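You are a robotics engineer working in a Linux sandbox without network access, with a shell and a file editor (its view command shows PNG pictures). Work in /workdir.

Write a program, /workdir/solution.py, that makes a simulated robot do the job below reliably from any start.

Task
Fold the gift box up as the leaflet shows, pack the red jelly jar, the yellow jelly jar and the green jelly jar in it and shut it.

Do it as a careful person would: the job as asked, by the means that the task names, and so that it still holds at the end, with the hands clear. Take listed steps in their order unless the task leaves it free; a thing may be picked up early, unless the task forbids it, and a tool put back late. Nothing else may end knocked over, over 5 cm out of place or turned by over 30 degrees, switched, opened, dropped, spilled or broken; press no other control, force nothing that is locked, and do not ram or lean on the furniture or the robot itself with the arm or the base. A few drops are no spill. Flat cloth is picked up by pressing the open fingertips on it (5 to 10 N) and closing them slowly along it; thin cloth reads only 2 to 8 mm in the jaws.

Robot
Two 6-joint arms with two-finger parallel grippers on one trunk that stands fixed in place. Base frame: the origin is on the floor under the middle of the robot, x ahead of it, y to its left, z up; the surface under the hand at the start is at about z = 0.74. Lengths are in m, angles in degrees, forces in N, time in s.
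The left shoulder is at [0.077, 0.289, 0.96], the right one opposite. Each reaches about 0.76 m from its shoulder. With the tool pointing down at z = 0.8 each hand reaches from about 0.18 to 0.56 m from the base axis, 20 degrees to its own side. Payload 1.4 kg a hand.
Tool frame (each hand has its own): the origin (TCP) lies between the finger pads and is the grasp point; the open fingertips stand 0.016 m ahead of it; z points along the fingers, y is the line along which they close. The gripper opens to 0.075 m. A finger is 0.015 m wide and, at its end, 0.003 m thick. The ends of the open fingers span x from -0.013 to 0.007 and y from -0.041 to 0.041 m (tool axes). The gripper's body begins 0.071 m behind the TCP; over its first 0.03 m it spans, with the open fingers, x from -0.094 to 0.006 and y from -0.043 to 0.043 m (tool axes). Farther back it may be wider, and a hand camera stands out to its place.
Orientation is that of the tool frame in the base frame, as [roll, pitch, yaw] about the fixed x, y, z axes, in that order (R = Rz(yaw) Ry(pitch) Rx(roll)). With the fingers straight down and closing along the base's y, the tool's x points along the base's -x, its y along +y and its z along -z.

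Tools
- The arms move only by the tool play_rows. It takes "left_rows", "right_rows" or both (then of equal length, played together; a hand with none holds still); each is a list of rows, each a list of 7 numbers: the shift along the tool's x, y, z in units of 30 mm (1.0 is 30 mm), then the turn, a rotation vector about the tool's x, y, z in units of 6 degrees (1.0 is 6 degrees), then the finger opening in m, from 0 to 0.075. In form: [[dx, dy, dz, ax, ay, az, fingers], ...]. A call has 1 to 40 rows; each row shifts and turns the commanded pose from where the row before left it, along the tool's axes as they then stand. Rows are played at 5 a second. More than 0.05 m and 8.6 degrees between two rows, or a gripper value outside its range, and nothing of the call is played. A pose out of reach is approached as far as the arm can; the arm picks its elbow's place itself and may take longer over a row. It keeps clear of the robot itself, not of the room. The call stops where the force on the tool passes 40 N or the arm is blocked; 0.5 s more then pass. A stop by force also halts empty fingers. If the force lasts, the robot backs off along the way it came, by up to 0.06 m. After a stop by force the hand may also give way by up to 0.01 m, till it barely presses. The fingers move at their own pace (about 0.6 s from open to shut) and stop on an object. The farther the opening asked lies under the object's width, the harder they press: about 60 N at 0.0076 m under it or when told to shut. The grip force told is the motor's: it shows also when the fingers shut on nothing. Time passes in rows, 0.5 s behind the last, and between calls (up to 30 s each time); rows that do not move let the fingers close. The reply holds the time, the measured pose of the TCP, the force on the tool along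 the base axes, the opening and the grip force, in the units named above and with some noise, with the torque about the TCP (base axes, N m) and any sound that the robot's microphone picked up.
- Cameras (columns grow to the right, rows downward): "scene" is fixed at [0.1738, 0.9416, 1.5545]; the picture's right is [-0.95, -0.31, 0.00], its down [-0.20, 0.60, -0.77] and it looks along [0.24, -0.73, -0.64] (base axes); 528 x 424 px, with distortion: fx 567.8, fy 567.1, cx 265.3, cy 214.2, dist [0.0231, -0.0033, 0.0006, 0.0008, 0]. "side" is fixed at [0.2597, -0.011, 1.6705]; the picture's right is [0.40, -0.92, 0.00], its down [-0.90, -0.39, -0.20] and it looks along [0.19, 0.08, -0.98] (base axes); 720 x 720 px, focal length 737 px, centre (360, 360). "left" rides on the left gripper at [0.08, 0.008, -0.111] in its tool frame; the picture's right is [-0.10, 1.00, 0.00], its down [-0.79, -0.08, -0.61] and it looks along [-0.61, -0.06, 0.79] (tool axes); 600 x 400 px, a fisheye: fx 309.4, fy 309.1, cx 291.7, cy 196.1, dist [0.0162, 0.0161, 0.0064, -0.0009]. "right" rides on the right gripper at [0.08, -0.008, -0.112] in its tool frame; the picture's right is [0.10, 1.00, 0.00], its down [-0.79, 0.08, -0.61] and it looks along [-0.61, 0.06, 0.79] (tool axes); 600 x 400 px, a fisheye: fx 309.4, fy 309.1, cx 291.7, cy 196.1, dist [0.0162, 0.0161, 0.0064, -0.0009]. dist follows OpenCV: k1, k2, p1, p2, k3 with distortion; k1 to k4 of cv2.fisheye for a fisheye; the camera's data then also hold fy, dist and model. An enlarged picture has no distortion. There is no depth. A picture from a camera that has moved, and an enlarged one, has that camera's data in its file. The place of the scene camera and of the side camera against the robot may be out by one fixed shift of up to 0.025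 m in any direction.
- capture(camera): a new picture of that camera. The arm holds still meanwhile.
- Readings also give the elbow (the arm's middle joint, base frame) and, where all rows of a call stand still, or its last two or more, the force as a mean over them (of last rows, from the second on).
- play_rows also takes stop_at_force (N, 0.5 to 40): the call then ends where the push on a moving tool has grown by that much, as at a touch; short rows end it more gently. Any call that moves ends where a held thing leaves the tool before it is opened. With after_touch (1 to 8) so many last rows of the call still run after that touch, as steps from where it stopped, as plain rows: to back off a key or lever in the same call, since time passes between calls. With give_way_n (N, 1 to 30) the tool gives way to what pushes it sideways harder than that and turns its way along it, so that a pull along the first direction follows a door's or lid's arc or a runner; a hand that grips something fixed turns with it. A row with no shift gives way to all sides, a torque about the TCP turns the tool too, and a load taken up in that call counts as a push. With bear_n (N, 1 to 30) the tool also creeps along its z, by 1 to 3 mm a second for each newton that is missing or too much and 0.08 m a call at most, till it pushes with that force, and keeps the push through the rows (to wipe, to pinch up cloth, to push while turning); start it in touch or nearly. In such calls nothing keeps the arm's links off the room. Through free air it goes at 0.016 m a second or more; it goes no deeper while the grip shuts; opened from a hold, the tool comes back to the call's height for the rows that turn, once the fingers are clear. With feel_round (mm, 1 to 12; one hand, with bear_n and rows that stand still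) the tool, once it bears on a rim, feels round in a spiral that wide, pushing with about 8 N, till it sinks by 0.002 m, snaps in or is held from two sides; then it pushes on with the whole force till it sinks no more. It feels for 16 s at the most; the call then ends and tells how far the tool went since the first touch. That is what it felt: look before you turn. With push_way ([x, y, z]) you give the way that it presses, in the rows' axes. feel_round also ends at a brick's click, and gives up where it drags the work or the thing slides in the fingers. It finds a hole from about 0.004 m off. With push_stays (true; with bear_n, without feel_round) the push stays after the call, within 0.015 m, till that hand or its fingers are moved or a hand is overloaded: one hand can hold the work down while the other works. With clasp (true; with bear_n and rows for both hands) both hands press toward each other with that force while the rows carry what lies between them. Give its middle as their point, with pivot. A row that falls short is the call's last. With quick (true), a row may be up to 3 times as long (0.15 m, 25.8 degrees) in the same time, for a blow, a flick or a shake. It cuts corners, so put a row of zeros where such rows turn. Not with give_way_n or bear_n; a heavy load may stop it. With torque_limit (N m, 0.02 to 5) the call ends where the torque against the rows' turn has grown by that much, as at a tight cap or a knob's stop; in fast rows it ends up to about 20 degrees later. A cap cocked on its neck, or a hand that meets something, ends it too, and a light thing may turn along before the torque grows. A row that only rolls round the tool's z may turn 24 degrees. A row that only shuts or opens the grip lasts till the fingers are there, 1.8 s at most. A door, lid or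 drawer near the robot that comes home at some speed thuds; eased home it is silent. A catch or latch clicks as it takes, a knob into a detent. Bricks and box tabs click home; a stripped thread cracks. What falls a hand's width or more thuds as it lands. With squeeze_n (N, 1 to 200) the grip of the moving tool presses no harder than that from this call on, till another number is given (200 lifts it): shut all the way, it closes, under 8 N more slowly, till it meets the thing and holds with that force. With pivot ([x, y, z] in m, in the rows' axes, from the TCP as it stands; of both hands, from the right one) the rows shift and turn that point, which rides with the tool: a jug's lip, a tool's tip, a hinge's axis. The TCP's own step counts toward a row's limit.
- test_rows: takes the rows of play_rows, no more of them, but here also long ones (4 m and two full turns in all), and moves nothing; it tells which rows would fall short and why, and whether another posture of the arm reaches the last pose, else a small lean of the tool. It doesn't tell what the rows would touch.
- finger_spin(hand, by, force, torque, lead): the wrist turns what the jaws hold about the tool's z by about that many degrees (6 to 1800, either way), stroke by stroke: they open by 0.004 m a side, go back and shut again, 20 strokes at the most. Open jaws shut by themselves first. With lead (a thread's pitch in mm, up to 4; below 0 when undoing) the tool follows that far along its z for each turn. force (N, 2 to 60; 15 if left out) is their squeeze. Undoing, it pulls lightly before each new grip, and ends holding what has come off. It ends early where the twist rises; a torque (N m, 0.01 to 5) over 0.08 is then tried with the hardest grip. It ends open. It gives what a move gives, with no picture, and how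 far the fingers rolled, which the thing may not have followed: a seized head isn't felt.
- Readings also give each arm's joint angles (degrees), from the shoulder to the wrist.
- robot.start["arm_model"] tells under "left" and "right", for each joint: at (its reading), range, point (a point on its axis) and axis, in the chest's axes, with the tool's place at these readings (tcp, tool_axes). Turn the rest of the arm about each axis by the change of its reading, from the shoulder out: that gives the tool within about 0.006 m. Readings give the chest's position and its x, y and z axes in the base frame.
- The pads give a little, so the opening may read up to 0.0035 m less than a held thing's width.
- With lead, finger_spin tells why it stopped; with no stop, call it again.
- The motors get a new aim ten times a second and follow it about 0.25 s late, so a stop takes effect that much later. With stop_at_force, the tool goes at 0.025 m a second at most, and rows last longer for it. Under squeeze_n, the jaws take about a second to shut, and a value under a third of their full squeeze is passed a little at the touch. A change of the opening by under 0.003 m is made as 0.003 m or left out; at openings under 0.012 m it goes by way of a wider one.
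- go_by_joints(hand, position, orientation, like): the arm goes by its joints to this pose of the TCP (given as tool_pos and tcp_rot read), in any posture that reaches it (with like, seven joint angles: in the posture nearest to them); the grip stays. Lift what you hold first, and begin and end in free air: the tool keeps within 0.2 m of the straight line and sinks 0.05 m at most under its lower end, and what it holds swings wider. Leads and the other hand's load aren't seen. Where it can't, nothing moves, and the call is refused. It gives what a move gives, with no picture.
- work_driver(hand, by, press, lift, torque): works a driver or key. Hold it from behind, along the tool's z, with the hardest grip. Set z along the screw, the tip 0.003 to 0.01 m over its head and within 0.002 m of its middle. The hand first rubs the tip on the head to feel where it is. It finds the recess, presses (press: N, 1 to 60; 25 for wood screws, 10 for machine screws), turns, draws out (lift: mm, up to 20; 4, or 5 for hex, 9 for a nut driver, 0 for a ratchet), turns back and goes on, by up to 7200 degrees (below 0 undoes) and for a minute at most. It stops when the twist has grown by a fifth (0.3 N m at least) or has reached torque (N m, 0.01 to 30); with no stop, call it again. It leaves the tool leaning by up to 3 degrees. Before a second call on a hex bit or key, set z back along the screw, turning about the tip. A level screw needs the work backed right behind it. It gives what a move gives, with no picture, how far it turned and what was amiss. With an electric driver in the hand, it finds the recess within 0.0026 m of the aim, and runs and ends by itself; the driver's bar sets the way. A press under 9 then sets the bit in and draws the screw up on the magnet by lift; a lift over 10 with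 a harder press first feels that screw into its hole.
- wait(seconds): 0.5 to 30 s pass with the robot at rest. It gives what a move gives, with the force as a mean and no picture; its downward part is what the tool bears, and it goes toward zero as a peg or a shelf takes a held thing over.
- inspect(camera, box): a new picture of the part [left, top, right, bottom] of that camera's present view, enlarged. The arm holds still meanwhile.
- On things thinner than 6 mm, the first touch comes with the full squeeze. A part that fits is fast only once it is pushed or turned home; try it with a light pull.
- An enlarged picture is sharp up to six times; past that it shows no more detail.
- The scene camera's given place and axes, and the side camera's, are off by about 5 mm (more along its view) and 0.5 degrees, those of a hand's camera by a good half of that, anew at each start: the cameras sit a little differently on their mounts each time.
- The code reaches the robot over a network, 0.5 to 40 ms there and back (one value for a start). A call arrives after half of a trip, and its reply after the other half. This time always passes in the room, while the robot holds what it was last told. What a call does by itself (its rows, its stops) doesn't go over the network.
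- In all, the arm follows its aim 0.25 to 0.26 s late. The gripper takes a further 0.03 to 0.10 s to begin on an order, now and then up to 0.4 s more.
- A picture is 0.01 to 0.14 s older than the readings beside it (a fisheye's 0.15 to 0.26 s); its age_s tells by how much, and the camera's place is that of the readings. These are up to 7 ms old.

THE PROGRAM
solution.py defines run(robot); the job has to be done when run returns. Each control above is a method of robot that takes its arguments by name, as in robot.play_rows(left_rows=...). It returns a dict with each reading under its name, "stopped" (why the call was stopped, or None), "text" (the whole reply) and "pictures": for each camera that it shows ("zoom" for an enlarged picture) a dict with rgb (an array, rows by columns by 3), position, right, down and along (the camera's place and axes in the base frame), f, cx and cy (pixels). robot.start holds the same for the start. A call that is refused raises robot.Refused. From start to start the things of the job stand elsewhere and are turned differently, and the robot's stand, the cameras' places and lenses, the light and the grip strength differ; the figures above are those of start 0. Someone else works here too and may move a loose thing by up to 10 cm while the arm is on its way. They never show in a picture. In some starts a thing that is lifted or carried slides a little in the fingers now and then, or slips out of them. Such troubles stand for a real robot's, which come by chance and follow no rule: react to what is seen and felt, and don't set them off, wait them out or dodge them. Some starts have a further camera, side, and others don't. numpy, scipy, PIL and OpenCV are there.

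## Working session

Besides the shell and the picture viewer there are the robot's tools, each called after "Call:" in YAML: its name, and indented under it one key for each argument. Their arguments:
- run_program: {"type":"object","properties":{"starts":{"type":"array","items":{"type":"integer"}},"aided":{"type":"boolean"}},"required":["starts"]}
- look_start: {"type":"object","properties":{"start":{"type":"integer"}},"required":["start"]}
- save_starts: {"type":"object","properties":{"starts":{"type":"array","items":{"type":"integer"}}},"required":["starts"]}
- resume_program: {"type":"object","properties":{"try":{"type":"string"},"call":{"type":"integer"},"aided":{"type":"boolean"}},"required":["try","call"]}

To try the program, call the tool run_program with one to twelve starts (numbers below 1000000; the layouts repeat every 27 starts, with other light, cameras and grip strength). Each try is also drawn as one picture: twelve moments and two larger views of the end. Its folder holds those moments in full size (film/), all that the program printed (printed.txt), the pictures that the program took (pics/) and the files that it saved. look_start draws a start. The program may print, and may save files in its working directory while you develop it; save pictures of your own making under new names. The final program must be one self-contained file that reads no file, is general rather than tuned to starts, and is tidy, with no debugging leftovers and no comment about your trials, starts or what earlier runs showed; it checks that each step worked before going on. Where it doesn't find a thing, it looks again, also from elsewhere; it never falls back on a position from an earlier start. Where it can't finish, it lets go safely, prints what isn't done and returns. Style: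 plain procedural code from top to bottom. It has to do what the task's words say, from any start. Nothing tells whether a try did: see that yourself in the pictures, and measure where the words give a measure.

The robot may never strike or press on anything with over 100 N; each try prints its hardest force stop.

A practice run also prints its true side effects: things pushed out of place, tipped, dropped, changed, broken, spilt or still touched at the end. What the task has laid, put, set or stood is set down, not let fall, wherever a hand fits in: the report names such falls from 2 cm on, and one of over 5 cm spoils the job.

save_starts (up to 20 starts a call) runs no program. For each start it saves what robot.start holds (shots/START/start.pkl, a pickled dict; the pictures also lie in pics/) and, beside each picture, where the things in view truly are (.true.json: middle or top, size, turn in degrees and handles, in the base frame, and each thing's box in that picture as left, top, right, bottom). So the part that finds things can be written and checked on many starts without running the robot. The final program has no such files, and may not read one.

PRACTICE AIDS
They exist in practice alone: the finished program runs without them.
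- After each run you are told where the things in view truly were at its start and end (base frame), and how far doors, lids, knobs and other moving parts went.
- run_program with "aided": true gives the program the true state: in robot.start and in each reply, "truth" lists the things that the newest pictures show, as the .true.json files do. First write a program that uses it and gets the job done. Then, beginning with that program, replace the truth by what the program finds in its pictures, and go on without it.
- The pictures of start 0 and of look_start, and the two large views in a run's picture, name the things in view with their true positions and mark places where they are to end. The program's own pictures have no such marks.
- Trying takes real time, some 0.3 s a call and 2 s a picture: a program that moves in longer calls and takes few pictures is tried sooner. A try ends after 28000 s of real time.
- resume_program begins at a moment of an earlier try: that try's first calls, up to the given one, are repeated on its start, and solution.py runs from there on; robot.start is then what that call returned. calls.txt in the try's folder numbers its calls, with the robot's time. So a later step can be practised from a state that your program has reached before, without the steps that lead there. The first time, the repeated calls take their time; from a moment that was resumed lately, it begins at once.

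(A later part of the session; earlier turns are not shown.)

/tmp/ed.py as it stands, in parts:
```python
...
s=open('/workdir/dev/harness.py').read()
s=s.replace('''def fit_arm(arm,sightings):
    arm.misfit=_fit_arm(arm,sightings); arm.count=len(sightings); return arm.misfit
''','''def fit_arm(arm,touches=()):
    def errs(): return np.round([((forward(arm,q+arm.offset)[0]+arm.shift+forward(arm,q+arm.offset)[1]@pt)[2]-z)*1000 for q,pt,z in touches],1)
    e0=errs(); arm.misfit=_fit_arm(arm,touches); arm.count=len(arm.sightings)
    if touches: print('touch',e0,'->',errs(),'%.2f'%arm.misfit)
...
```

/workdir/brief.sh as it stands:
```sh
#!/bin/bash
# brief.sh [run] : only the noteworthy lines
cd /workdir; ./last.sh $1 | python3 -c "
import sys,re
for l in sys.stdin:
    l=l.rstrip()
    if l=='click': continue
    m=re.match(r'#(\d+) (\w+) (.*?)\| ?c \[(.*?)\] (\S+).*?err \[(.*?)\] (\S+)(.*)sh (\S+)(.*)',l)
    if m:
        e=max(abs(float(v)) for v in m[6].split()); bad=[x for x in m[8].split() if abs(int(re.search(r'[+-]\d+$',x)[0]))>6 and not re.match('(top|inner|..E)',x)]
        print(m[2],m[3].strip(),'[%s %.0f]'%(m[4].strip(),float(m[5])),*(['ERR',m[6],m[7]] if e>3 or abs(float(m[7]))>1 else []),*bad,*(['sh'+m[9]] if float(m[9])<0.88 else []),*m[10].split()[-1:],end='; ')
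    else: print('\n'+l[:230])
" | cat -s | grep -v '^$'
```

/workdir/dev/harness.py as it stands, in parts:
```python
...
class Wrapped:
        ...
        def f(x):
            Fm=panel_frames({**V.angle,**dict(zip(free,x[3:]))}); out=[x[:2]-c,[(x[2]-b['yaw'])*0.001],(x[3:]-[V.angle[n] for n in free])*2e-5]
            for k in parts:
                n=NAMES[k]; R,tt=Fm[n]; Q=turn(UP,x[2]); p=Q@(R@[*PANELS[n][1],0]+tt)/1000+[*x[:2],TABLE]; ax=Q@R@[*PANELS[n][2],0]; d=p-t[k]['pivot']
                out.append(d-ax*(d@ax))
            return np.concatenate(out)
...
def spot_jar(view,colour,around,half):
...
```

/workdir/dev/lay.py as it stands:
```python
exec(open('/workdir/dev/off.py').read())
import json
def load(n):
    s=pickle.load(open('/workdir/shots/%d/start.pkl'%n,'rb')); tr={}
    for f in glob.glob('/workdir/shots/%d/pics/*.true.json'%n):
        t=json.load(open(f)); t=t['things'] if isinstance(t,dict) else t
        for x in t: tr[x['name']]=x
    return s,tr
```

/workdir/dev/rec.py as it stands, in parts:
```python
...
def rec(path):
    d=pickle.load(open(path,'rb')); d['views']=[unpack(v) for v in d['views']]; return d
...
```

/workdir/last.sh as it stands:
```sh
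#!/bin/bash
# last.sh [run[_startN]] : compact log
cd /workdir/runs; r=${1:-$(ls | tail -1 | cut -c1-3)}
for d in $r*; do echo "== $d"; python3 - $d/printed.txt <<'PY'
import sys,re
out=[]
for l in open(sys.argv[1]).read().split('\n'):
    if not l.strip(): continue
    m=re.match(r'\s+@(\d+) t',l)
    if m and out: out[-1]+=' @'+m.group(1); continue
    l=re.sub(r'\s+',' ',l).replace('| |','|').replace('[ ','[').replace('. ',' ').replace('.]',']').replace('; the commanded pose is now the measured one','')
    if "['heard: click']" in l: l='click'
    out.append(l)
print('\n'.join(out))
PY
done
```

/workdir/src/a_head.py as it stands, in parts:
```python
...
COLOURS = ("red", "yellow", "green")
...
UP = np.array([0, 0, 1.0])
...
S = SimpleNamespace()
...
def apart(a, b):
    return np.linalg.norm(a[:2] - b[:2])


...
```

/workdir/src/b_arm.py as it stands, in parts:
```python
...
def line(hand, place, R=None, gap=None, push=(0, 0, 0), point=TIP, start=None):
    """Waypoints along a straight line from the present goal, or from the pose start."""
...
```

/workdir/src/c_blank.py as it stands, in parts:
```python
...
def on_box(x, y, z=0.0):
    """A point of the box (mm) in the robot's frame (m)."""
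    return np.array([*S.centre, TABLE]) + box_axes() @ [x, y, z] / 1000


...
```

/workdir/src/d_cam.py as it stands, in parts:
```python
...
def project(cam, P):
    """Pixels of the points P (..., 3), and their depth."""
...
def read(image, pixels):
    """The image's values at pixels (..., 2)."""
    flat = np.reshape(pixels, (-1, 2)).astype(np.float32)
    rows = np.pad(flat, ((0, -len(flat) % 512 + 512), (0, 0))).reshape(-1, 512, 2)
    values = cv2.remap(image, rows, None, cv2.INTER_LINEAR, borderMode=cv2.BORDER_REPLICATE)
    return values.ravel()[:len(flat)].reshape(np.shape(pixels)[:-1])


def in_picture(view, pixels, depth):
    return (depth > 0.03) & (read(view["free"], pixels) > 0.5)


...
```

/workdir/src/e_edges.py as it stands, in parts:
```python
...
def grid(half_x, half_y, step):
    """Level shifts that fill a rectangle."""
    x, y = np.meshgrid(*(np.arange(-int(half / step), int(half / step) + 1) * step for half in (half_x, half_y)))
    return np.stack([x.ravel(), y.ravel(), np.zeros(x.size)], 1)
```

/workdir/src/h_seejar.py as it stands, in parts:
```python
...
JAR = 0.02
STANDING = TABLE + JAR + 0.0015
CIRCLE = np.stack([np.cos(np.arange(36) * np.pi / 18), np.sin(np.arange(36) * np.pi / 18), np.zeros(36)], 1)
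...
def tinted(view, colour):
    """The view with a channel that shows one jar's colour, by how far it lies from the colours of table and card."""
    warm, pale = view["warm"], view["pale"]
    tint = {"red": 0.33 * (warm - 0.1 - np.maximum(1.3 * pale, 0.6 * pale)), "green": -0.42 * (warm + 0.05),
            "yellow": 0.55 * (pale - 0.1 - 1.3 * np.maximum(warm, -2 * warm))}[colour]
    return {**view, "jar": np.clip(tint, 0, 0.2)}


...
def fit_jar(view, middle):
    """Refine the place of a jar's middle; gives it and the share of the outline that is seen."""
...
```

```bash
cd /workdir && cp -r src src_bak5 && ./brief.sh 109 | grep -v -E "jar (red|green|yellow) 0.03 seen \[|^(left|right) True|^#1 cal|^cpu|^fr=.*inner-|held thing" | sed -E 's/\[[0-9. -]+\]//g; s/ +/ /g' | cut -c1-900
```

```text
== 109_start1
gauge -0.11 @65
#2 jar red 0.25 seen true err 0
touch -> 1.09
touch -> 0.93
lay_out @134; shift_blank @147; turn_blank @162; turn_blank @177; shift_blank @190; turn_blank @205; 
 ! 210 raise_walls:1752/prepare_walls:1745/crimp:1135 ['stopped in row 1 (left hand): the force on the tool passed its limit at 40 N (the readings are from after the stop)']
Trying again, as a move was cut short (stopped in row 1 (left hand): the force on the tool passed its limit at 40 N (the readings are from after the stop)).
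take_stock @221; crimp tuck=13 @234; crimp fr=14 @247; raise_back bk=86 @272; raise_front fr=87 frE-=-7 @294; place_box bk=83 frE+=-7 @307; fold_ears bk=68 frE+=92 bkE+=93 @334; place_box @347; fold_ears bk=66 frE-=93 bkE-=94 @374; straighten_back bk=87 @389; roll_side fr=90 frE-=89 bkE-=89 outer-=90 top-=91 inner-=88 @415; 
roll_side bk=89 frE+=89 outer+=90 top+=92 @444; lean_lid_back lid=-19 tuck=10 inner+=88 @459; place_box @472; 
#32 jar yellow 0.04 seen true err 0
pack bkE+=89 @518; fold_wing wing+=99 @532; fold_wing tuck=12 wing-=99 @546; bend_tuck tuck=46 @557; 
shut_lid lid=92 @571; 
DONE
== 109_start10
gauge -0.15 @65
touch -> 0.88
touch -> 0.92
lay_out @135; shift_blank @147; turn_blank @165; turn_blank @192; turn_blank @208; shift_blank @222; crimp tuck=12 @236; crimp fr=16 @249; raise_back bk=85 tuck=13 @273; raise_front fr=89 frE+=-13 frE-=-13 @296; place_box bk=82 @309; fold_ears bk=70 frE+=92 bkE+=91 @336; place_box @349; fold_ears bk=66 frE-=93 bkE-=92 @376; straighten_back bk=86 @391; roll_side frE-=89 bkE-=89 outer-=90 top-=91 inner-=89 @417; place_box @430; roll_side bk=89 frE+=89 outer+=90 top+=92 inner+=87 @456; lean_lid_back lid=-21 tuck=9 @471; place_box @484; 
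#34 jar yellow 0.04 seen true err 0
pack @530; fold_wing wing+=99 @544; fold_wing wing-=99 @558; bend_tuck lid=-15 tuck=46 @569; 
shut_lid lid=92 @583; 
DONE
== 109_start5
gauge -0.37 @65
#2 jar red 0.25 seen None true err None 0
touch -> 0.66
touch -> 0.75
lay_out @138; shift_blank @151; turn_blank @178; shift_blank @191; turn_blank @205; crimp tuck=15 @219; crimp fr=9 @232; raise_back bk=86 @256; raise_front fr=85 @278; place_box bk=83 @291; fold_ears bk=70 frE+=93 bkE+=90 @318; place_box @331; fold_ears bk=65 frE-=93 bkE-=94 @358; straighten_back bk=87 @373; roll_side fr=90 frE-=89 bkE-=89 outer-=90 top-=90 inner-=89 @399; 
roll_side bk=90 frE+=89 outer+=90 top+=90 inner+=89 @428; lean_lid_back lid=-20 tuck=12 @443; place_box @456; 
#33 jar yellow 0.04 seen true err 0
#35 jar yellow 0.04 seen true err 0
#37 jar yellow 0.04 seen true err 0
#39 jar yellow 0.04 seen true err 0
pack @520; fold_wing wing+=99 @534; fold_wing wing-=99 @548; bend_tuck lid=-15 tuck=42 @559; 
shut_lid lid=92 @573; 
DONE
== 109_start6
gauge 0.03 @65
touch -> 0.88
touch -> 0.89
#8 jar green 0.04 seen true err 0
lay_out @147; shift_blank @157; turn_blank @172; turn_blank @187; shift_blank @197; 
 ! 203 raise_walls:1752/prepare_walls:1745/crimp:1135 ['stopped in row 1 (left hand): the force on the tool passed its limit at 40 N (the readings are from after the stop)']
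Trying again, as a move was cut short (stopped in row 1 (left hand): the force on the tool passed its limit at 40 N (the readings are from after the stop)).
take_stock @214; crimp tuck=9 @228; crimp fr=7 @241; crimp fr=18 @254; raise_back bk=87 tuck=11 @278; raise_front fr=87 frE-=-9 @300; place_box bk=83 frE+=-9 @313; fold_ears bk=70 frE+=93 bkE+=91 @340; place_box @353; fold_ears bk=65 frE-=92 bkE-=94 @380; straighten_back bk=87 @395; roll_side frE-=89 bkE-=89 outer-=90 top-=89 inner-=90 @421; roll_side bk=89 frE+=89 outer+=90 top+=89 @447; lean_lid_back lid=-20 tuck=7 inner+=90 @462; place_box fr=91 @475; 
#35 jar green 0.04 seen true err 0
pack ERR 3.1 1.5 -0.0 @521; fold_wing tuck=9 wing+=99 @535; fold_wing wing-=99 @549; bend_tuck lid=-15 tuck=45 @560; 
shut_lid fr=88 bk=93 lid=90 @575; 
DONE
```

```bash
cd /workdir && grep -h "0.04 seen" runs/109_*/printed.txt runs/104_*/printed.txt| cut -c1-130; cat dev/vj.py; cat src/e_edges.py src/d_cam.py
```

```text
#32 jar yellow 0.04 seen [ 0.584 -0.179  0.76 ] true [ 0.586 -0.174  0.761] err [-2.2 -4.7] 0
#34 jar yellow 0.04 seen [ 0.517 -0.187  0.759] true [ 0.516 -0.183  0.761] err [ 1.7 -3.9] 0
#33 jar yellow 0.04 seen [ 0.586 -0.167  0.764] true [ 0.578 -0.182  0.761] err [ 8.2 15.8] 0
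#35 jar yellow 0.04 seen [ 0.586 -0.169  0.765] true [ 0.578 -0.182  0.761] err [ 8.2 13.7] 0
#37 jar yellow 0.04 seen [ 0.586 -0.165  0.762] true [ 0.578 -0.182  0.761] err [ 8.3 17.8] 0
#39 jar yellow 0.04 seen [ 0.583 -0.176  0.764] true [ 0.578 -0.182  0.761] err [5.  6.9] 0
#8 jar green 0.04 seen [ 0.609 -0.218  0.757] true [ 0.604 -0.215  0.761] err [ 5.2 -3.2] 0
#35 jar green 0.04 seen [ 0.579 -0.185  0.758] true [ 0.575 -0.182  0.761] err [ 4.2 -3.6] 0
#8 jar green 0.04 seen [ 0.61  -0.218  0.757] true [ 0.605 -0.215  0.761] err [ 5.2 -2.7] 0
#11 jar green 0.04 seen [ 0.603 -0.207  0.758] true [ 0.598 -0.203  0.761] err [ 5.  -3.4] 0
exec(open('/workdir/dev/rec.py').read())
import sys
ims=[]
for a in sys.argv[2:]:
    d=rec(find(sys.argv[1],int(a))); c,around,half=d['args']; v=d['views'][0]
    p=spot_jar(v,c,around,half); t=d['true']['jars'][c] if 'true' in d else p
    m=p if p is not None else t
    (u,w),z=project(v,m); h=int(max(40,0.05*310/z)); k=460/(2*h)
    M=np.float32([[k,0,-(u-h)*k],[0,k,-(w-h)*k]]); im=cv2.warpAffine(v['rgb'][...,::-1].copy(),M,(460,460),flags=cv2.INTER_CUBIC)
    for q,col in ((p,(0,255,0)),(t,(255,100,0))):
        if q is None: continue
        for x in project(v,jar_outline(v,q)[0])[0]: cv2.circle(im,tuple(np.int32(M@[*x,1])),2,col,-1)
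    cv2.putText(im,a,(4,20),0,0.7,(0,255,255),2); ims.append(im); print(a,c,p,t,'eye',v['position'],np.round(np.degrees(v['q'])))
ims+=[np.zeros_like(im)]*(-len(ims)%3)
cv2.imwrite('/tmp/s.jpg',np.vstack([np.hstack(ims[i:i+3]) for i in range(0,len(ims),3)]))

# ---------------------------------------------------------------- fitting a model's edges to pictures
def across(view, points, tangents):
    """Pixels of points on edges, the picture's directions across these edges, and which of them are in the picture."""
    pixels, depth = project(view, points)
    along = project(view, points + 0.001 * tangents)[0] - pixels
    along /= np.linalg.norm(along, axis=-1, keepdims=True) + 1e-9
    return pixels, along[..., ::-1] * [-1, 1], in_picture(view, pixels, depth)


def profile(image, pixels, normals, offsets):
    """The image's values at offsets across each edge, smoothed along it."""
    spots = pixels[:, None] + normals[:, None] * offsets[:, None]
    along = normals[:, None, ::-1] * [2, -2]
    return (read(image, spots - along) + read(image, spots) + read(image, spots + along)) / 3


def evidence(view, channel, pixels, normals, sides, reach):
    """How much the picture looks like the edges (0 to 1), at offsets up to reach across them.

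    An edge with a side has the thing's colour on that side alone; any other has it on both."""
    offsets = np.arange(-reach - 2, reach + 2.5)
    colour = profile(view[channel], pixels, normals, offsets)
    light = profile(view["light"], pixels, normals, offsets)
    step, shade = colour[:, 3:-1] - colour[:, 1:-3], np.abs(light[:, 3:-1] - light[:, 1:-3])
    rim = np.clip(sides[:, None] * step / 0.08 + shade / 0.3, 0, None)
    fold = (shade / 0.1 + np.abs(step) / 0.12) * np.clip(np.minimum(colour[:, 4:], colour[:, :-4]) / 0.06, 0, 1)
    strength = np.where(sides[:, None] == 0, fold, rim)
    padded = np.pad(strength, ((0, 0), (2, 2)), "edge")
    peak = strength / (np.max([padded[:, k:k + 2 * reach + 1] for k in range(5)], 0) + 1e-6)
    return offsets[2:-2], peak**4 * strength**3 / (strength**3 + 0.25)


def snap(edges_at, spread, channel="card", reach=10, play_px=1.5):
    """The numbers x, expected within spread of zero, that lay a model's edges on those of the pictures.

    edges_at(x) lists for each view (view, a function from x to the visible edge points, their tangents, their sides).
    Each picture may also shift by about play_px. Gives x, its precision and the share of the edges that was found."""
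    count, sets = len(spread), edges_at(np.zeros(len(spread)))
    spread = np.r_[spread, [play_px] * 2 * len(sets)]
    x = np.zeros(len(spread))
    for reach, blurs in ((reach, (reach / 2, reach / 3, reach / 5)), (4, (2, 1.3, 0.9))):
        slopes, weights = [], []
        for k, (view, points_at, tangents, sides) in enumerate(sets):
            pixels, normals, seen = across(view, points_at(x[:count]), tangents)
            slope = np.zeros((len(pixels), len(x)))
            for i, dx in enumerate(np.diag(spread[:count] / 100)):
                slope[:, i] = ((project(view, points_at(x[:count] + dx))[0] - pixels) * normals).sum(1) / dx[i]
            own = slice(count + 2 * k, count + 2 * k + 2)
            slope[:, own] = normals
            offsets, weight = evidence(view, channel, (pixels + x[own])[seen], normals[seen], sides[seen], reach)
            slopes.append(slope[seen])
            weights.append(weight)
        slope, weight, dx = np.vstack(slopes), np.vstack(weights), np.zeros(len(x))
        for blur in np.repeat(blurs, 4):
            near = weight * np.exp(-0.5 * ((offsets - (slope @ dx)[:, None]) / blur) ** 2)
            trust = near.sum(1) / (near.sum(1) + 0.25) / (4 * blur**2)
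            precision = slope.T @ (slope * trust[:, None]) + np.diag(spread**-2)
            dx = np.linalg.solve(precision, slope.T @ (trust * (near @ offsets) / (near.sum(1) + 1e-9)) - x / spread**2)
        x += dx
        if reach > 4:
            sets = edges_at(x[:count])
    return x[:count], precision[:count, :count], near.max(1).sum() / max(len(near), 20)


def contrast(view, channel, points, tangents, sides, shifts, width):
    """For each shift of an outline: how much more colour lies just inside it than just outside."""
    normals = across(view, points + shifts.mean(0), tangents)[1] * sides[:, None]
    pixels, depth = project(view, points + shifts[:, None])
    image = cv2.blur(view[channel], (width, width))
    step = read(image, pixels + width * normals) - read(image, pixels - width * normals)
    return (np.clip(step, -0.15, 0.15) * in_picture(view, pixels, depth)).sum(1)


def grid(half_x, half_y, step):
    """Level shifts that fill a rectangle."""
    x, y = np.meshgrid(*(np.arange(-int(half / step), int(half / step) + 1) * step for half in (half_x, half_y)))
    return np.stack([x.ravel(), y.ravel(), np.zeros(x.size)], 1)

# ---------------------------------------------------------------- cameras
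SIGHT = np.array([-0.37, 0, 0.93])
FINGER = [(16, -6, 3), (-12, -33, 10), (-42, -62, 21), (-66, -95, 28)]


def project(cam, P):
    """Pixels of the points P (..., 3), and their depth."""
    d = np.asarray(P) - cam["position"]
    x, y, z = d @ cam["right"], d @ cam["down"], d @ cam["along"]
    if cam.get("model") == "fisheye":
        r = np.hypot(x, y) + 1e-12
        t = np.arctan2(r, z)
        k = cam["dist"]
        s = t * (1 + t**2 * (k[0] + t**2 * (k[1] + t**2 * (k[2] + t**2 * k[3])))) / r
        x, y = x * s, y * s
    else:
        x, y = x / np.maximum(z, 1e-3), y / np.maximum(z, 1e-3)
        if cam.get("model") == "radial":
            k = cam["dist"]
            r2 = np.minimum(x * x + y * y, 1.5)
            s = 1 + r2 * (k[0] + r2 * (k[1] + r2 * k[4]))
            x, y = (x * s + 2 * k[2] * x * y + k[3] * (r2 + 2 * x * x),
                    y * s + 2 * k[3] * x * y + k[2] * (r2 + 2 * y * y))
    return np.stack([cam["cx"] + cam["f"] * x, cam["cy"] + cam.get("fy", cam["f"]) * y], -1), z


def camera_axes(cam):
    return np.stack([cam["right"], cam["down"], cam["along"]], 1)


def placed(cam, position, axes):
    return {**cam, "position": position, "right": axes[:, 0], "down": axes[:, 1], "along": axes[:, 2]}


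def nudged(cam, x):
    """The camera shifted by x[:3] and turned by x[3:]."""
    return placed(cam, cam["position"] + x[:3], rotmat(x[3:6]) @ camera_axes(cam))


def wrist_camera(arm, q, seat, offset, shift, mount):
    """Place and axes of a wrist camera for the joint readings q and a calibration."""
    p, R = forward(arm, q + offset)[:2]
    return p + shift + R @ (seat[0] + mount[:3]), R @ rotmat(mount[3:]) @ seat[1]


def develop(cam):
    """Add to a picture its brightness and its two colour ratios, as logarithms, the table being about neutral."""
    logs = np.log(cv2.GaussianBlur(cam["rgb"].astype(np.float32), (0, 0), 0.8) + 4)
    light = logs.mean(2)
    ratios = cv2.GaussianBlur(logs[..., :2] - logs[..., 1:], (0, 0), 0.7)
    ratios -= np.median(ratios[light > np.median(light)], axis=0)
    return {"free": np.pad(np.ones_like(light)[5:-5, 5:-5], 5), **cam, "light": light, "warm": ratios[..., 0], "pale": ratios[..., 1],
            "card": np.minimum(ratios[..., 0] + 0.5 * ratios[..., 1], 0.5)}


def read(image, pixels):
    """The image's values at pixels (..., 2)."""
    flat = np.reshape(pixels, (-1, 2)).astype(np.float32)
    rows = np.pad(flat, ((0, -len(flat) % 512 + 512), (0, 0))).reshape(-1, 512, 2)
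    values = cv2.remap(image, rows, None, cv2.INTER_LINEAR, borderMode=cv2.BORDER_REPLICATE)
    return values.ravel()[:len(flat)].reshape(np.shape(pixels)[:-1])


def in_picture(view, pixels, depth):
    return (depth > 0.03) & (read(view["free"], pixels) > 0.5)


def free_of_gripper(cam, p, R, gap):
    """The part of a wrist picture that the hand's own fingers and body leave free."""
    hidden = np.zeros(cam["rgb"].shape[:2], np.float32)
    for side in (1, -1):
        rings = [[(x, side * (gap * 500 + y), z) for x in (back, 7) for y in (0, wide)] for z, back, wide in FINGER]
        for part in [a + b for a, b in zip(rings, rings[1:])]:
            pixels = project(cam, p + np.array(part) @ R.T / 1000)[0]
            cv2.fillConvexPoly(hidden, cv2.convexHull(np.int32(pixels)), 1)
    hidden[int(project(cam, p + R @ [0.007, 0, -0.06])[0][1]):] = 1
    return np.pad(1 - cv2.dilate(hidden, np.ones((9, 9)))[5:-5, 5:-5], 5)


def wrist_view(hand):
    """A picture of a wrist camera, placed by the calibration."""
    arm = S.arm[hand]
    cam = S.robot.capture(camera=hand)["pictures"][hand]
    p, R = read_pose(hand)
    seat = R.T @ (cam["position"] - p), R.T @ camera_axes(cam)
    q, free = read_joints(hand), free_of_gripper(cam, p, R, opening(hand))
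    cam = placed(cam, *wrist_camera(arm, q, seat, arm.offset, arm.shift, arm.mount))
    return develop({**cam, "q": q, "seat": seat, "free": free})


def viewpoint(hand, target, toward, tilt, distance, gap=0.0):
    """Waypoint from which the wrist camera sees a place over the fingers, looking toward a bearing."""
    R = lean(toward, tilt, toward)
    return via(hand, target - distance * R @ SIGHT, R, gap, point=LENS)
```

```bash
cd /workdir && python3 dev/vj.py 109_start5 33 34 39 >/dev/null; cp /tmp/s.jpg /tmp/a.jpg; python3 dev/vj.py 109_start6 8 35 >/dev/null; cp /tmp/s.jpg /tmp/b.jpg;  python3 dev/vj.py 109_start1 32 >/dev/null; python3 -c "
import cv2,numpy as np
a,b,c=[cv2.imread('/tmp/%s.jpg'%k) for k in 'abs']; b[:,920:]=c[:,:460]; cv2.imwrite('/tmp/s.jpg',np.vstack([a,b]))"
```

```text
(no output)
```

View /tmp/s.jpg

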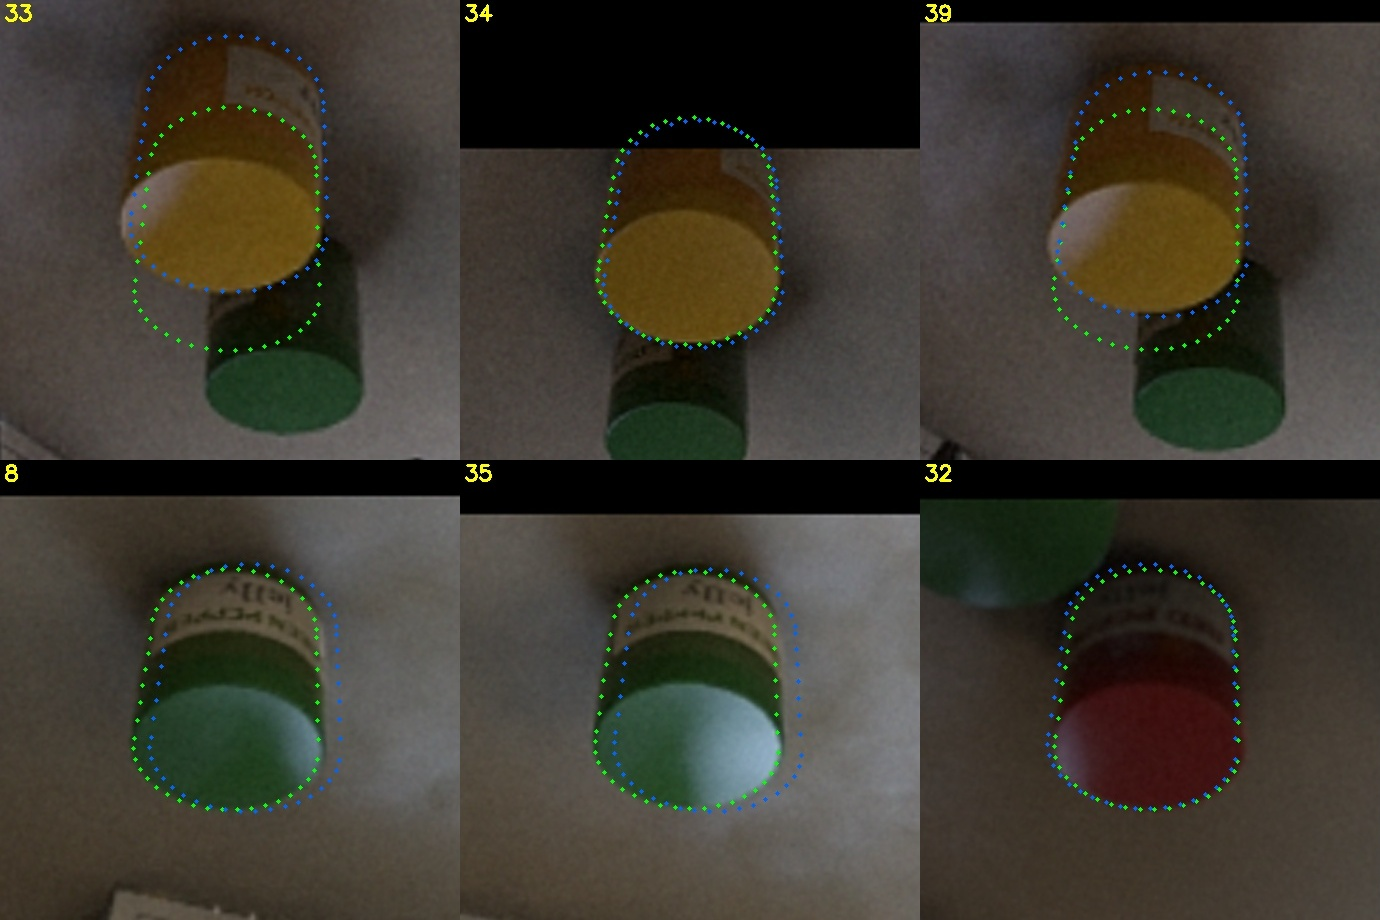

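```bash
cd /workdir && cat dev/j3.py dev/rec.py; ls runs/*/rec_*_jar.pkl | wc -l; df -h /workdir | tail -1
```

```text
exec(open('/workdir/dev/rec.py').read())
np.set_printoptions(precision=1,suppress=True,linewidth=170)
from multiprocessing import Pool
fs=[f for f in sorted(glob.glob('/workdir/runs/*/rec_*_jar.pkl')) if int(f.split('/')[3][:3])>=75]
old=tinted
def mk(ky,oy,kr,kg):
    def t(view,colour):
        warm,pale=view['warm'],view['pale']
        tint={"red":kr*(warm-0.1-np.maximum(1.3*pale,0.6*pale)),"green":-kg*(warm+0.05),"yellow":ky*(pale-oy-1.3*np.maximum(warm,-2*warm))}[colour]
        return {**view,'jar':np.clip(tint,0,0.2)}
    return t
V={'b':old}
def one(f):
    global tinted
    d=rec(f); c,around,half=d['args']; v=d['views'][0]; out={}
    if 'true' not in d: return None
    for k,t in V.items():
        tinted=t
        for cc in COLOURS:
            if cc not in d['true']['jars'] or (cc!=c and half<0.1): continue
            m=d['true']['jars'][cc]; px,z=project(v,m); vis=bool(in_picture(v,px,z)) and np.abs(m-around)[:2].max()<half
            p=spot_jar(v,cc,around,half); out[k,cc]=(vis,None if p is None else (p-m)*1000)
    return f,half,out
with Pool(4) as P: R=[r for r in P.map(one,fs) if r]
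for k in V:
    for big in (0,1):
        rows=[(f,cc,*o[kk,cc]) for f,h,o in R for kk,cc in o if kk==k and (h>0.1)==big]
        miss=[(f.split('/')[3][2:],f[-11:-8],cc) for f,cc,vis,e in rows if vis and e is None]; wrong=[(f.split('/')[3][2:],f[-11:-8],cc,e) for f,cc,vis,e in rows if e is not None and np.hypot(*e[:2])>(18 if big else 7)]
        E=np.array([e for f,cc,vis,e in rows if e is not None and np.hypot(*e[:2])<18])
        print(k,big,len(rows),'mean',E.mean(0),'sd',E.std(0),'miss',len(miss),miss[:7] if k!='old' else '','wrong',len(wrong),wrong[:6] if k=='b' else '')
exec(open('/workdir/dev/lay.py').read())
def unpack(v):
    v=dict(v); v['rgb']=cv2.imdecode(v.pop('png'),1)
    if 'mask' in v: v['free']=cv2.imdecode(v.pop('mask'),0).astype(np.float32)
    elif 'seat' in v:
        R=camera_axes(v)@v['seat'][1].T; v['free']=free_of_gripper(v,v['position']-R@v['seat'][0],R,GAP)
    return develop(v)
GAP=0.0
def rec(path):
    d=pickle.load(open(path,'rb')); d['views']=[unpack(v) for v in d['views']]; return d
def find(run,n): return glob.glob('/workdir/runs/%s*/rec_%03d_*.pkl'%(run,n))[0]
def setstate(st): S.centre=np.array(st['centre']).copy(); S.yaw=st['yaw']; S.angle=dict(st['angle'])
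def draw(view,states,scale=1.0,gain=True):
    im=view['rgb'][...,::-1].astype(np.float32); im=(255*np.clip(im/max(60,np.percentile(im,99.5)),0,1)**0.8).astype(np.uint8)
    im[cv2.Canny(np.uint8(view['free']*255),50,100)>0]=(255,0,255)
    im=cv2.resize(im,None,fx=scale,fy=scale,interpolation=cv2.INTER_CUBIC)
    for st,col in states:
        fr=box_frames(st['centre'],st['yaw'],st['angle']); e,t,s=visible_edges(view,fr)
        px,z=project(view,edge_points(fr,e))
        for (u,v),sd in zip(px,s):
            if abs(u)<5000 and abs(v)<5000: cv2.circle(im,(int((u+.5)*scale),int((v+.5)*scale)),1,col if sd else (col[0]//2+100,col[1]//2,col[2]//2+100),-1)
    return im
def now(): return dict(centre=S.centre.copy(),yaw=S.yaw,angle=dict(S.angle))
621
/dev/vda        252G  5.5G   76G   7% /
```

```bash
cd /workdir && cat > dev/j4.py <<'EOF'
exec(open('/workdir/dev/rec.py').read())
np.set_printoptions(precision=1,suppress=True,linewidth=190)
from multiprocessing import Pool
fs=[f for f in sorted(glob.glob('/workdir/runs/*/rec_*_jar.pkl')) if int(f.split('/')[3][:3])>=75]
old=spot_jar; old_outline=jar_outline
def rim_outline(view, middle):
    points,tangents,sides=old_outline(view,middle); eye=view['position']-middle; facing=CIRCLE@eye>JAR
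    return np.vstack([points,middle+JAR*(CIRCLE[facing]+UP)]),np.vstack([tangents,np.cross(UP,CIRCLE[facing])]),np.r_[sides,np.zeros(facing.sum())]
def mk(ring,multi):
    def spot(view,colour,around,half):
        view, places = tinted(view, colour), np.array([*around[:2], STANDING]) + grid(half, half, 0.005)
        probes = np.vstack([0.014 * CIRCLE[::6] + 0.02 * UP, [0.02*UP], 0.028 * CIRCLE[::4]+0.02*UP, 0.05 * CIRCLE[::6]])
        pixels, depth = project(view, places[:, None] + probes)
        tint = read(cv2.blur(view["jar"], (3, 3)), pixels) * in_picture(view, pixels, depth)
        score = tint[:, :7].mean(1) - ring*tint[:, 7:16].mean(1)-(1-ring)*tint[:,16:].mean(1)
        if score.max() < 0.045: return None
        best=places[score.argmax()]; away=(best-view['position'])*[1,1,0]; away/=np.linalg.norm(away)
        middle,share=max((fit_jar(view,best+d*away) for d in multi),key=lambda f:f[1])
        SH.append(share)
        return middle if share > 0.2 else None
    return spot
SH=[]
V={'old':(old,old_outline),'r5':(mk(.5,[0]),old_outline),'r5m':(mk(.5,[0,-.008,.008]),old_outline),'r5m+rim':(mk(.5,[0,-.008,.008]),rim_outline),'r8+rim':(mk(.8,[0]),rim_outline)}
def one(f):
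    global jar_outline
    d=rec(f); c,around,half=d['args']; v=d['views'][0]; out={}
    if 'true' not in d: return None
    for k,(spot,jar_outline) in V.items():
        for cc in COLOURS:
            if cc not in d['true']['jars'] or (cc!=c and half<0.1): continue
            m=d['true']['jars'][cc]; px,z=project(v,m); vis=bool(in_picture(v,px,z)) and np.abs(m-around)[:2].max()<half
            p=spot(v,cc,around,half); out[k,cc]=(vis,None if p is None else (p-m)*1000)
    return f,half,out
with Pool(2) as P: R=[r for r in P.map(one,fs) if r]
for k in V:
    for big in (0.03,0.04,0.25):
        rows=[(f,cc,*o[kk,cc]) for f,h,o in R for kk,cc in o if kk==k and h==big]
        nm=lambda f:f.split('/')[3].replace('start','')+'#'+f[-11:-8]
        miss=[nm(f)+cc[0] for f,cc,vis,e in rows if vis and e is None]; wrong=[(nm(f)+cc[0],int(np.hypot(*e[:2]))) for f,cc,vis,e in rows if e is not None and np.hypot(*e[:2])>(18 if big>.1 else 7)]
        E=np.array([e for f,cc,vis,e in rows if e is not None and np.hypot(*e[:2])<18])
        print(k,big,len(rows),'mean',E.mean(0),'sd',E.std(0),'miss',len(miss),miss[:4],'wrong',len(wrong),wrong[:5])
EOF
export OMP_NUM_THREADS=1; time python3 dev/j4.py
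```

```text
old 0.03 54 mean [0.5 2.6 0.9] sd [1.9 4.1 2.6] miss 1 ['093_20#040g'] wrong 14 [('077_0#040g', 20), ('085_0#029r', 7), ('085_13#034g', 18), ('085_4#049g', 10), ('089_2#031y', 8)]
old 0.04 218 mean [-0.8 -1.8 -0.9] sd [2.4 2.4 2.1] miss 3 ['089_22#014y', '095_1#008r', '100_1#008r'] wrong 6 [('085_12#030r', 8), ('093_14#008y', 8), ('109_5#033y', 17), ('109_5#035y', 16), ('109_5#037y', 19)]
old 0.25 864 mean [-1.  -2.3 -0.9] sd [3.3 2.3 1.5] miss 0 [] wrong 38 [('077_12#012y', 142), ('077_13#002y', 164), ('077_13#007y', 164), ('084_3#003y', 43), ('085_12#007y', 174)]
r5 0.03 54 mean [0.3 0.7 1.6] sd [1.9 2.9 2.3] miss 2 ['093_17#034y', '093_3#031y'] wrong 1 [('089_2#031y', 7)]
r5 0.04 218 mean [-1.4 -2.1 -0.7] sd [2.5 2.  2. ] miss 21 ['075_12#015r', '085_13#011y', '085_4#044r', '089_22#016y'] wrong 18 [('077_3#009r', 7), ('077_3#013r', 7), ('077_3#019r', 7), ('077_3#023r', 7), ('084_3#009r', 11)]
r5 0.25 864 mean [-2.3 -2.7 -0.1] sd [2.8 2.3 1.3] miss 17 ['085_4#004y', '085_4#009y', '093_20#002y', '093_20#004y'] wrong 56 [('077_3#003y', 44), ('084_3#003y', 43), ('085_17#003y', 254), ('085_17#003g', 22), ('085_17#005g', 25)]
r5m 0.03 54 mean [ 0.2 -0.3  2.3] sd [1.8 2.8 2.6] miss 0 [] wrong 1 [('089_2#031y', 7)]
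r5m 0.04 218 mean [-1.1 -2.1 -0.9] sd [2.3 1.7 2.1] miss 10 ['085_13#011y', '093_15#037y', '093_20#009y', '095_1#010r'] wrong 18 [('075_12#015r', 38), ('077_3#009r', 7), ('089_22#014y', 37), ('089_22#016y', 34), ('093_14#008y', 8)]
r5m 0.25 864 mean [-2.2 -2.6 -0.2] sd [2.8 2.2 1.4] miss 9 ['093_20#002y', '093_20#004y', '093_20#006y', '095_10#002y'] wrong 53 [('077_13#005y', 163), ('077_13#007y', 164), ('077_3#003y', 44), ('084_3#003y', 43), ('084_3#005y', 50)]
r5m+rim 0.03 54 mean [ 0.2 -2.5  3.5] sd [1.8 2.2 2.6] miss 0 [] wrong 1 [('093_20#040g', 7)]
r5m+rim 0.04 218 mean [-1.2 -2.1 -1. ] sd [2.5 1.8 2.1] miss 13 ['075_12#015r', '089_22#014y', '089_22#016y', '093_15#037y'] wrong 11 [('093_15#011r', 10), ('095_1#008r', 28), ('095_1#010r', 27), ('095_6#009r', 17), ('095_6#010y', 21)]
r5m+rim 0.25 864 mean [-2.1 -2.5 -0.4] sd [3.1 2.2 1.4] miss 8 ['093_20#002y', '093_20#006y', '095_10#002y', '095_10#004y'] wrong 49 [('077_13#005y', 162), ('077_13#007y', 163), ('077_3#003y', 39), ('084_3#003y', 33), ('085_13#002y', 163)]
r8+rim 0.03 54 mean [ 0.1 -2.4  3.3] sd [1.8 2.  2.6] miss 3 ['093_17#034y', '093_3#029r', '093_3#031y'] wrong 0 []
r8+rim 0.04 218 mean [-1.2 -1.9 -1. ] sd [2.3 2.3 2.1] miss 23 ['075_12#015r', '085_13#011y', '085_4#044r', '089_22#014y'] wrong 9 [('084_3#009r', 7), ('085_17#014g', 11), ('095_1#008r', 28), ('095_1#010r', 27), ('100_1#010r', 28)]
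r8+rim 0.25 864 mean [-2.1 -2.5 -0.3] sd [2.8 2.2 1.3] miss 19 ['085_4#004y', '085_4#009y', '093_20#002y', '093_20#004y'] wrong 53 [('077_3#003y', 39), ('084_3#003y', 33), ('084_3#005y', 45), ('085_17#003y', 268), ('085_17#003g', 22)]
real	0m57.382s
user	1m38.201s
sys	0m12.528s
```

```bash
cd /workdir && cat > dev/vk.py <<'EOF'
exec(open('/workdir/dev/rec.py').read())
import sys
ims=[]
for a in sys.argv[1:]:
    run,n=a.split('#'); r,s=run.split('_'); d=rec(glob.glob('/workdir/runs/%s_start%s/rec_%s_jar.pkl'%(r,s,n[:3]))[0]); c,around,half=d['args']; v=d['views'][0]
    c=[k for k in COLOURS if k[0]==n[3]][0]; p=spot_jar(v,c,around,half); t=d['true']['jars'][c]
    im=v['rgb'][...,::-1].astype(np.float32); im=(255*np.clip(im/max(60,np.percentile(im,99.5)),0,1)**0.8).astype(np.uint8).copy()
    for q,col in ((p,(0,255,0)),(t,(255,100,0))):
        if q is None: continue
        for x in project(v,jar_outline(v,q)[0])[0]:
            if np.abs(x).max()<3000: cv2.circle(im,tuple(np.int32(x)),1,col,-1)
    cv2.putText(im,a,(4,390),0,0.7,(0,255,255),2); ims.append(cv2.resize(im,(480,320),interpolation=cv2.INTER_AREA))
ims+=[np.zeros_like(ims[0])]*(-len(ims)%3)
cv2.imwrite('/tmp/s.jpg',np.vstack([np.hstack(ims[i:i+3]) for i in range(0,len(ims),3)]))
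EOF
python3 dev/vk.py 095_1#008r 089_22#014y 093_20#009y 095_6#009r 077_12#012y 077_13#002y 084_3#003y 085_12#007y 085_13#011y
```

```text
(no output)
```

View /tmp/s.jpg

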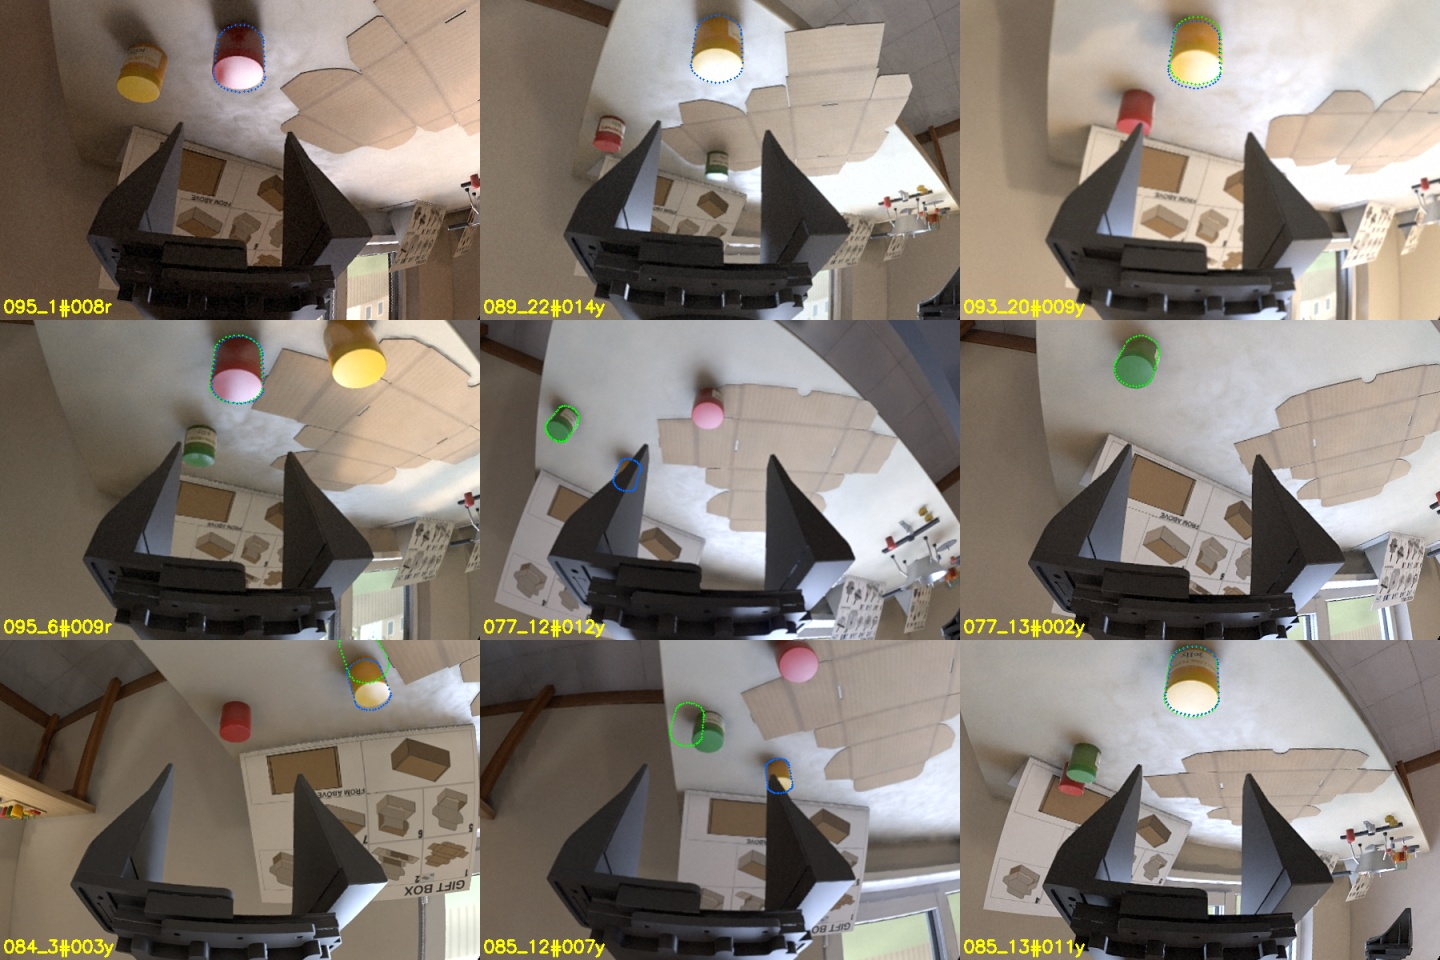

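```bash
cd /workdir && cat > dev/j5.py <<'EOF'
exec(open('/workdir/dev/rec.py').read())
from multiprocessing import Pool
fs=[f for f in sorted(glob.glob('/workdir/runs/*/rec_*_jar.pkl')) if int(f.split('/')[3][:3])>=75]
def one(f):
    d=rec(f); v=d['views'][0]; out=[]
    if 'true' not in d or d['args'][2]==0.03: return out
    for c,m in d['true']['jars'].items():
        px,z=project(v,m)
        if not in_picture(v,px,z) or z>0.35 or any(np.linalg.norm(project(v,o)[0]-px)<0.05*310/z for k,o in d['true']['jars'].items() if k!=c): continue
        m2,sh=fit_jar(tinted(v,c),m)
        if apart(m,m2)>0.007 : m2=m
        eye=v['position']-m2; fc=CIRCLE[CIRCLE@eye>0.75*np.linalg.norm(eye[:2])]
        for k,P in (('top',np.vstack([r*CIRCLE[::4] for r in (.005,.012)])+.02*UP),('skirt',fc*JAR+.015*UP),('body',np.vstack([fc*JAR+h*UP for h in (-.013,-.005,.003)]))):
            p,zz=project(v,m2+P); ok=in_picture(v,p,zz)
            if k!='top' and np.linalg.norm(eye[:2])<0.5*eye[2]: continue
            out+=[(c,k,a,b) for a,b in zip(read(v['warm'],p)[ok][::2],read(v['pale'],p)[ok][::2])]
    S.centre=d['true']['centre']; S.yaw=d['true']['yaw']
    if abs(d['true']['angle']['back'])<5:
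        p,zz=project(v,np.array([on_box(x,y) for x in (-60,0,60) for y in (-30,80,170)])); ok=in_picture(v,p,zz); out+=[('card','',a,b) for a,b in zip(read(v['warm'],p)[ok],read(v['pale'],p)[ok])]
    return out
with Pool(2) as P: R=sum(P.map(one,fs),[])
pickle.dump(R,open('/tmp/cols.pkl','wb'))
im=np.full((900,1200,3),255,np.uint8); X=lambda a,b:(int(500+a*400),int(800-b*400))
for g in np.arange(-1,2,.25):
    cv2.line(im,X(g,-1),X(g,3),(0,0,0) if g==0 else (225,)*3); cv2.line(im,X(-2,g),X(2,g),(0,0,0) if g==0 else (225,)*3)
C={('red','top'):(200,150,255),('red','skirt'):(0,0,255),('red','body'):(0,0,120),('yellow','top'):(0,230,255),('yellow','skirt'):(0,150,255),('yellow','body'):(120,60,120),('green','top'):(120,255,120),('green','skirt'):(0,180,0),('green','body'):(70,70,0),('card',''):(255,0,0)}
for i in np.random.default_rng(0).permutation(len(R)): c,k,a,b=R[i]; cv2.circle(im,X(a,b),1,C[c,k],-1)
cv2.imwrite('/tmp/s.jpg',im); print(len(R))
EOF
python3 dev/j5.py
```

```text
21214
```

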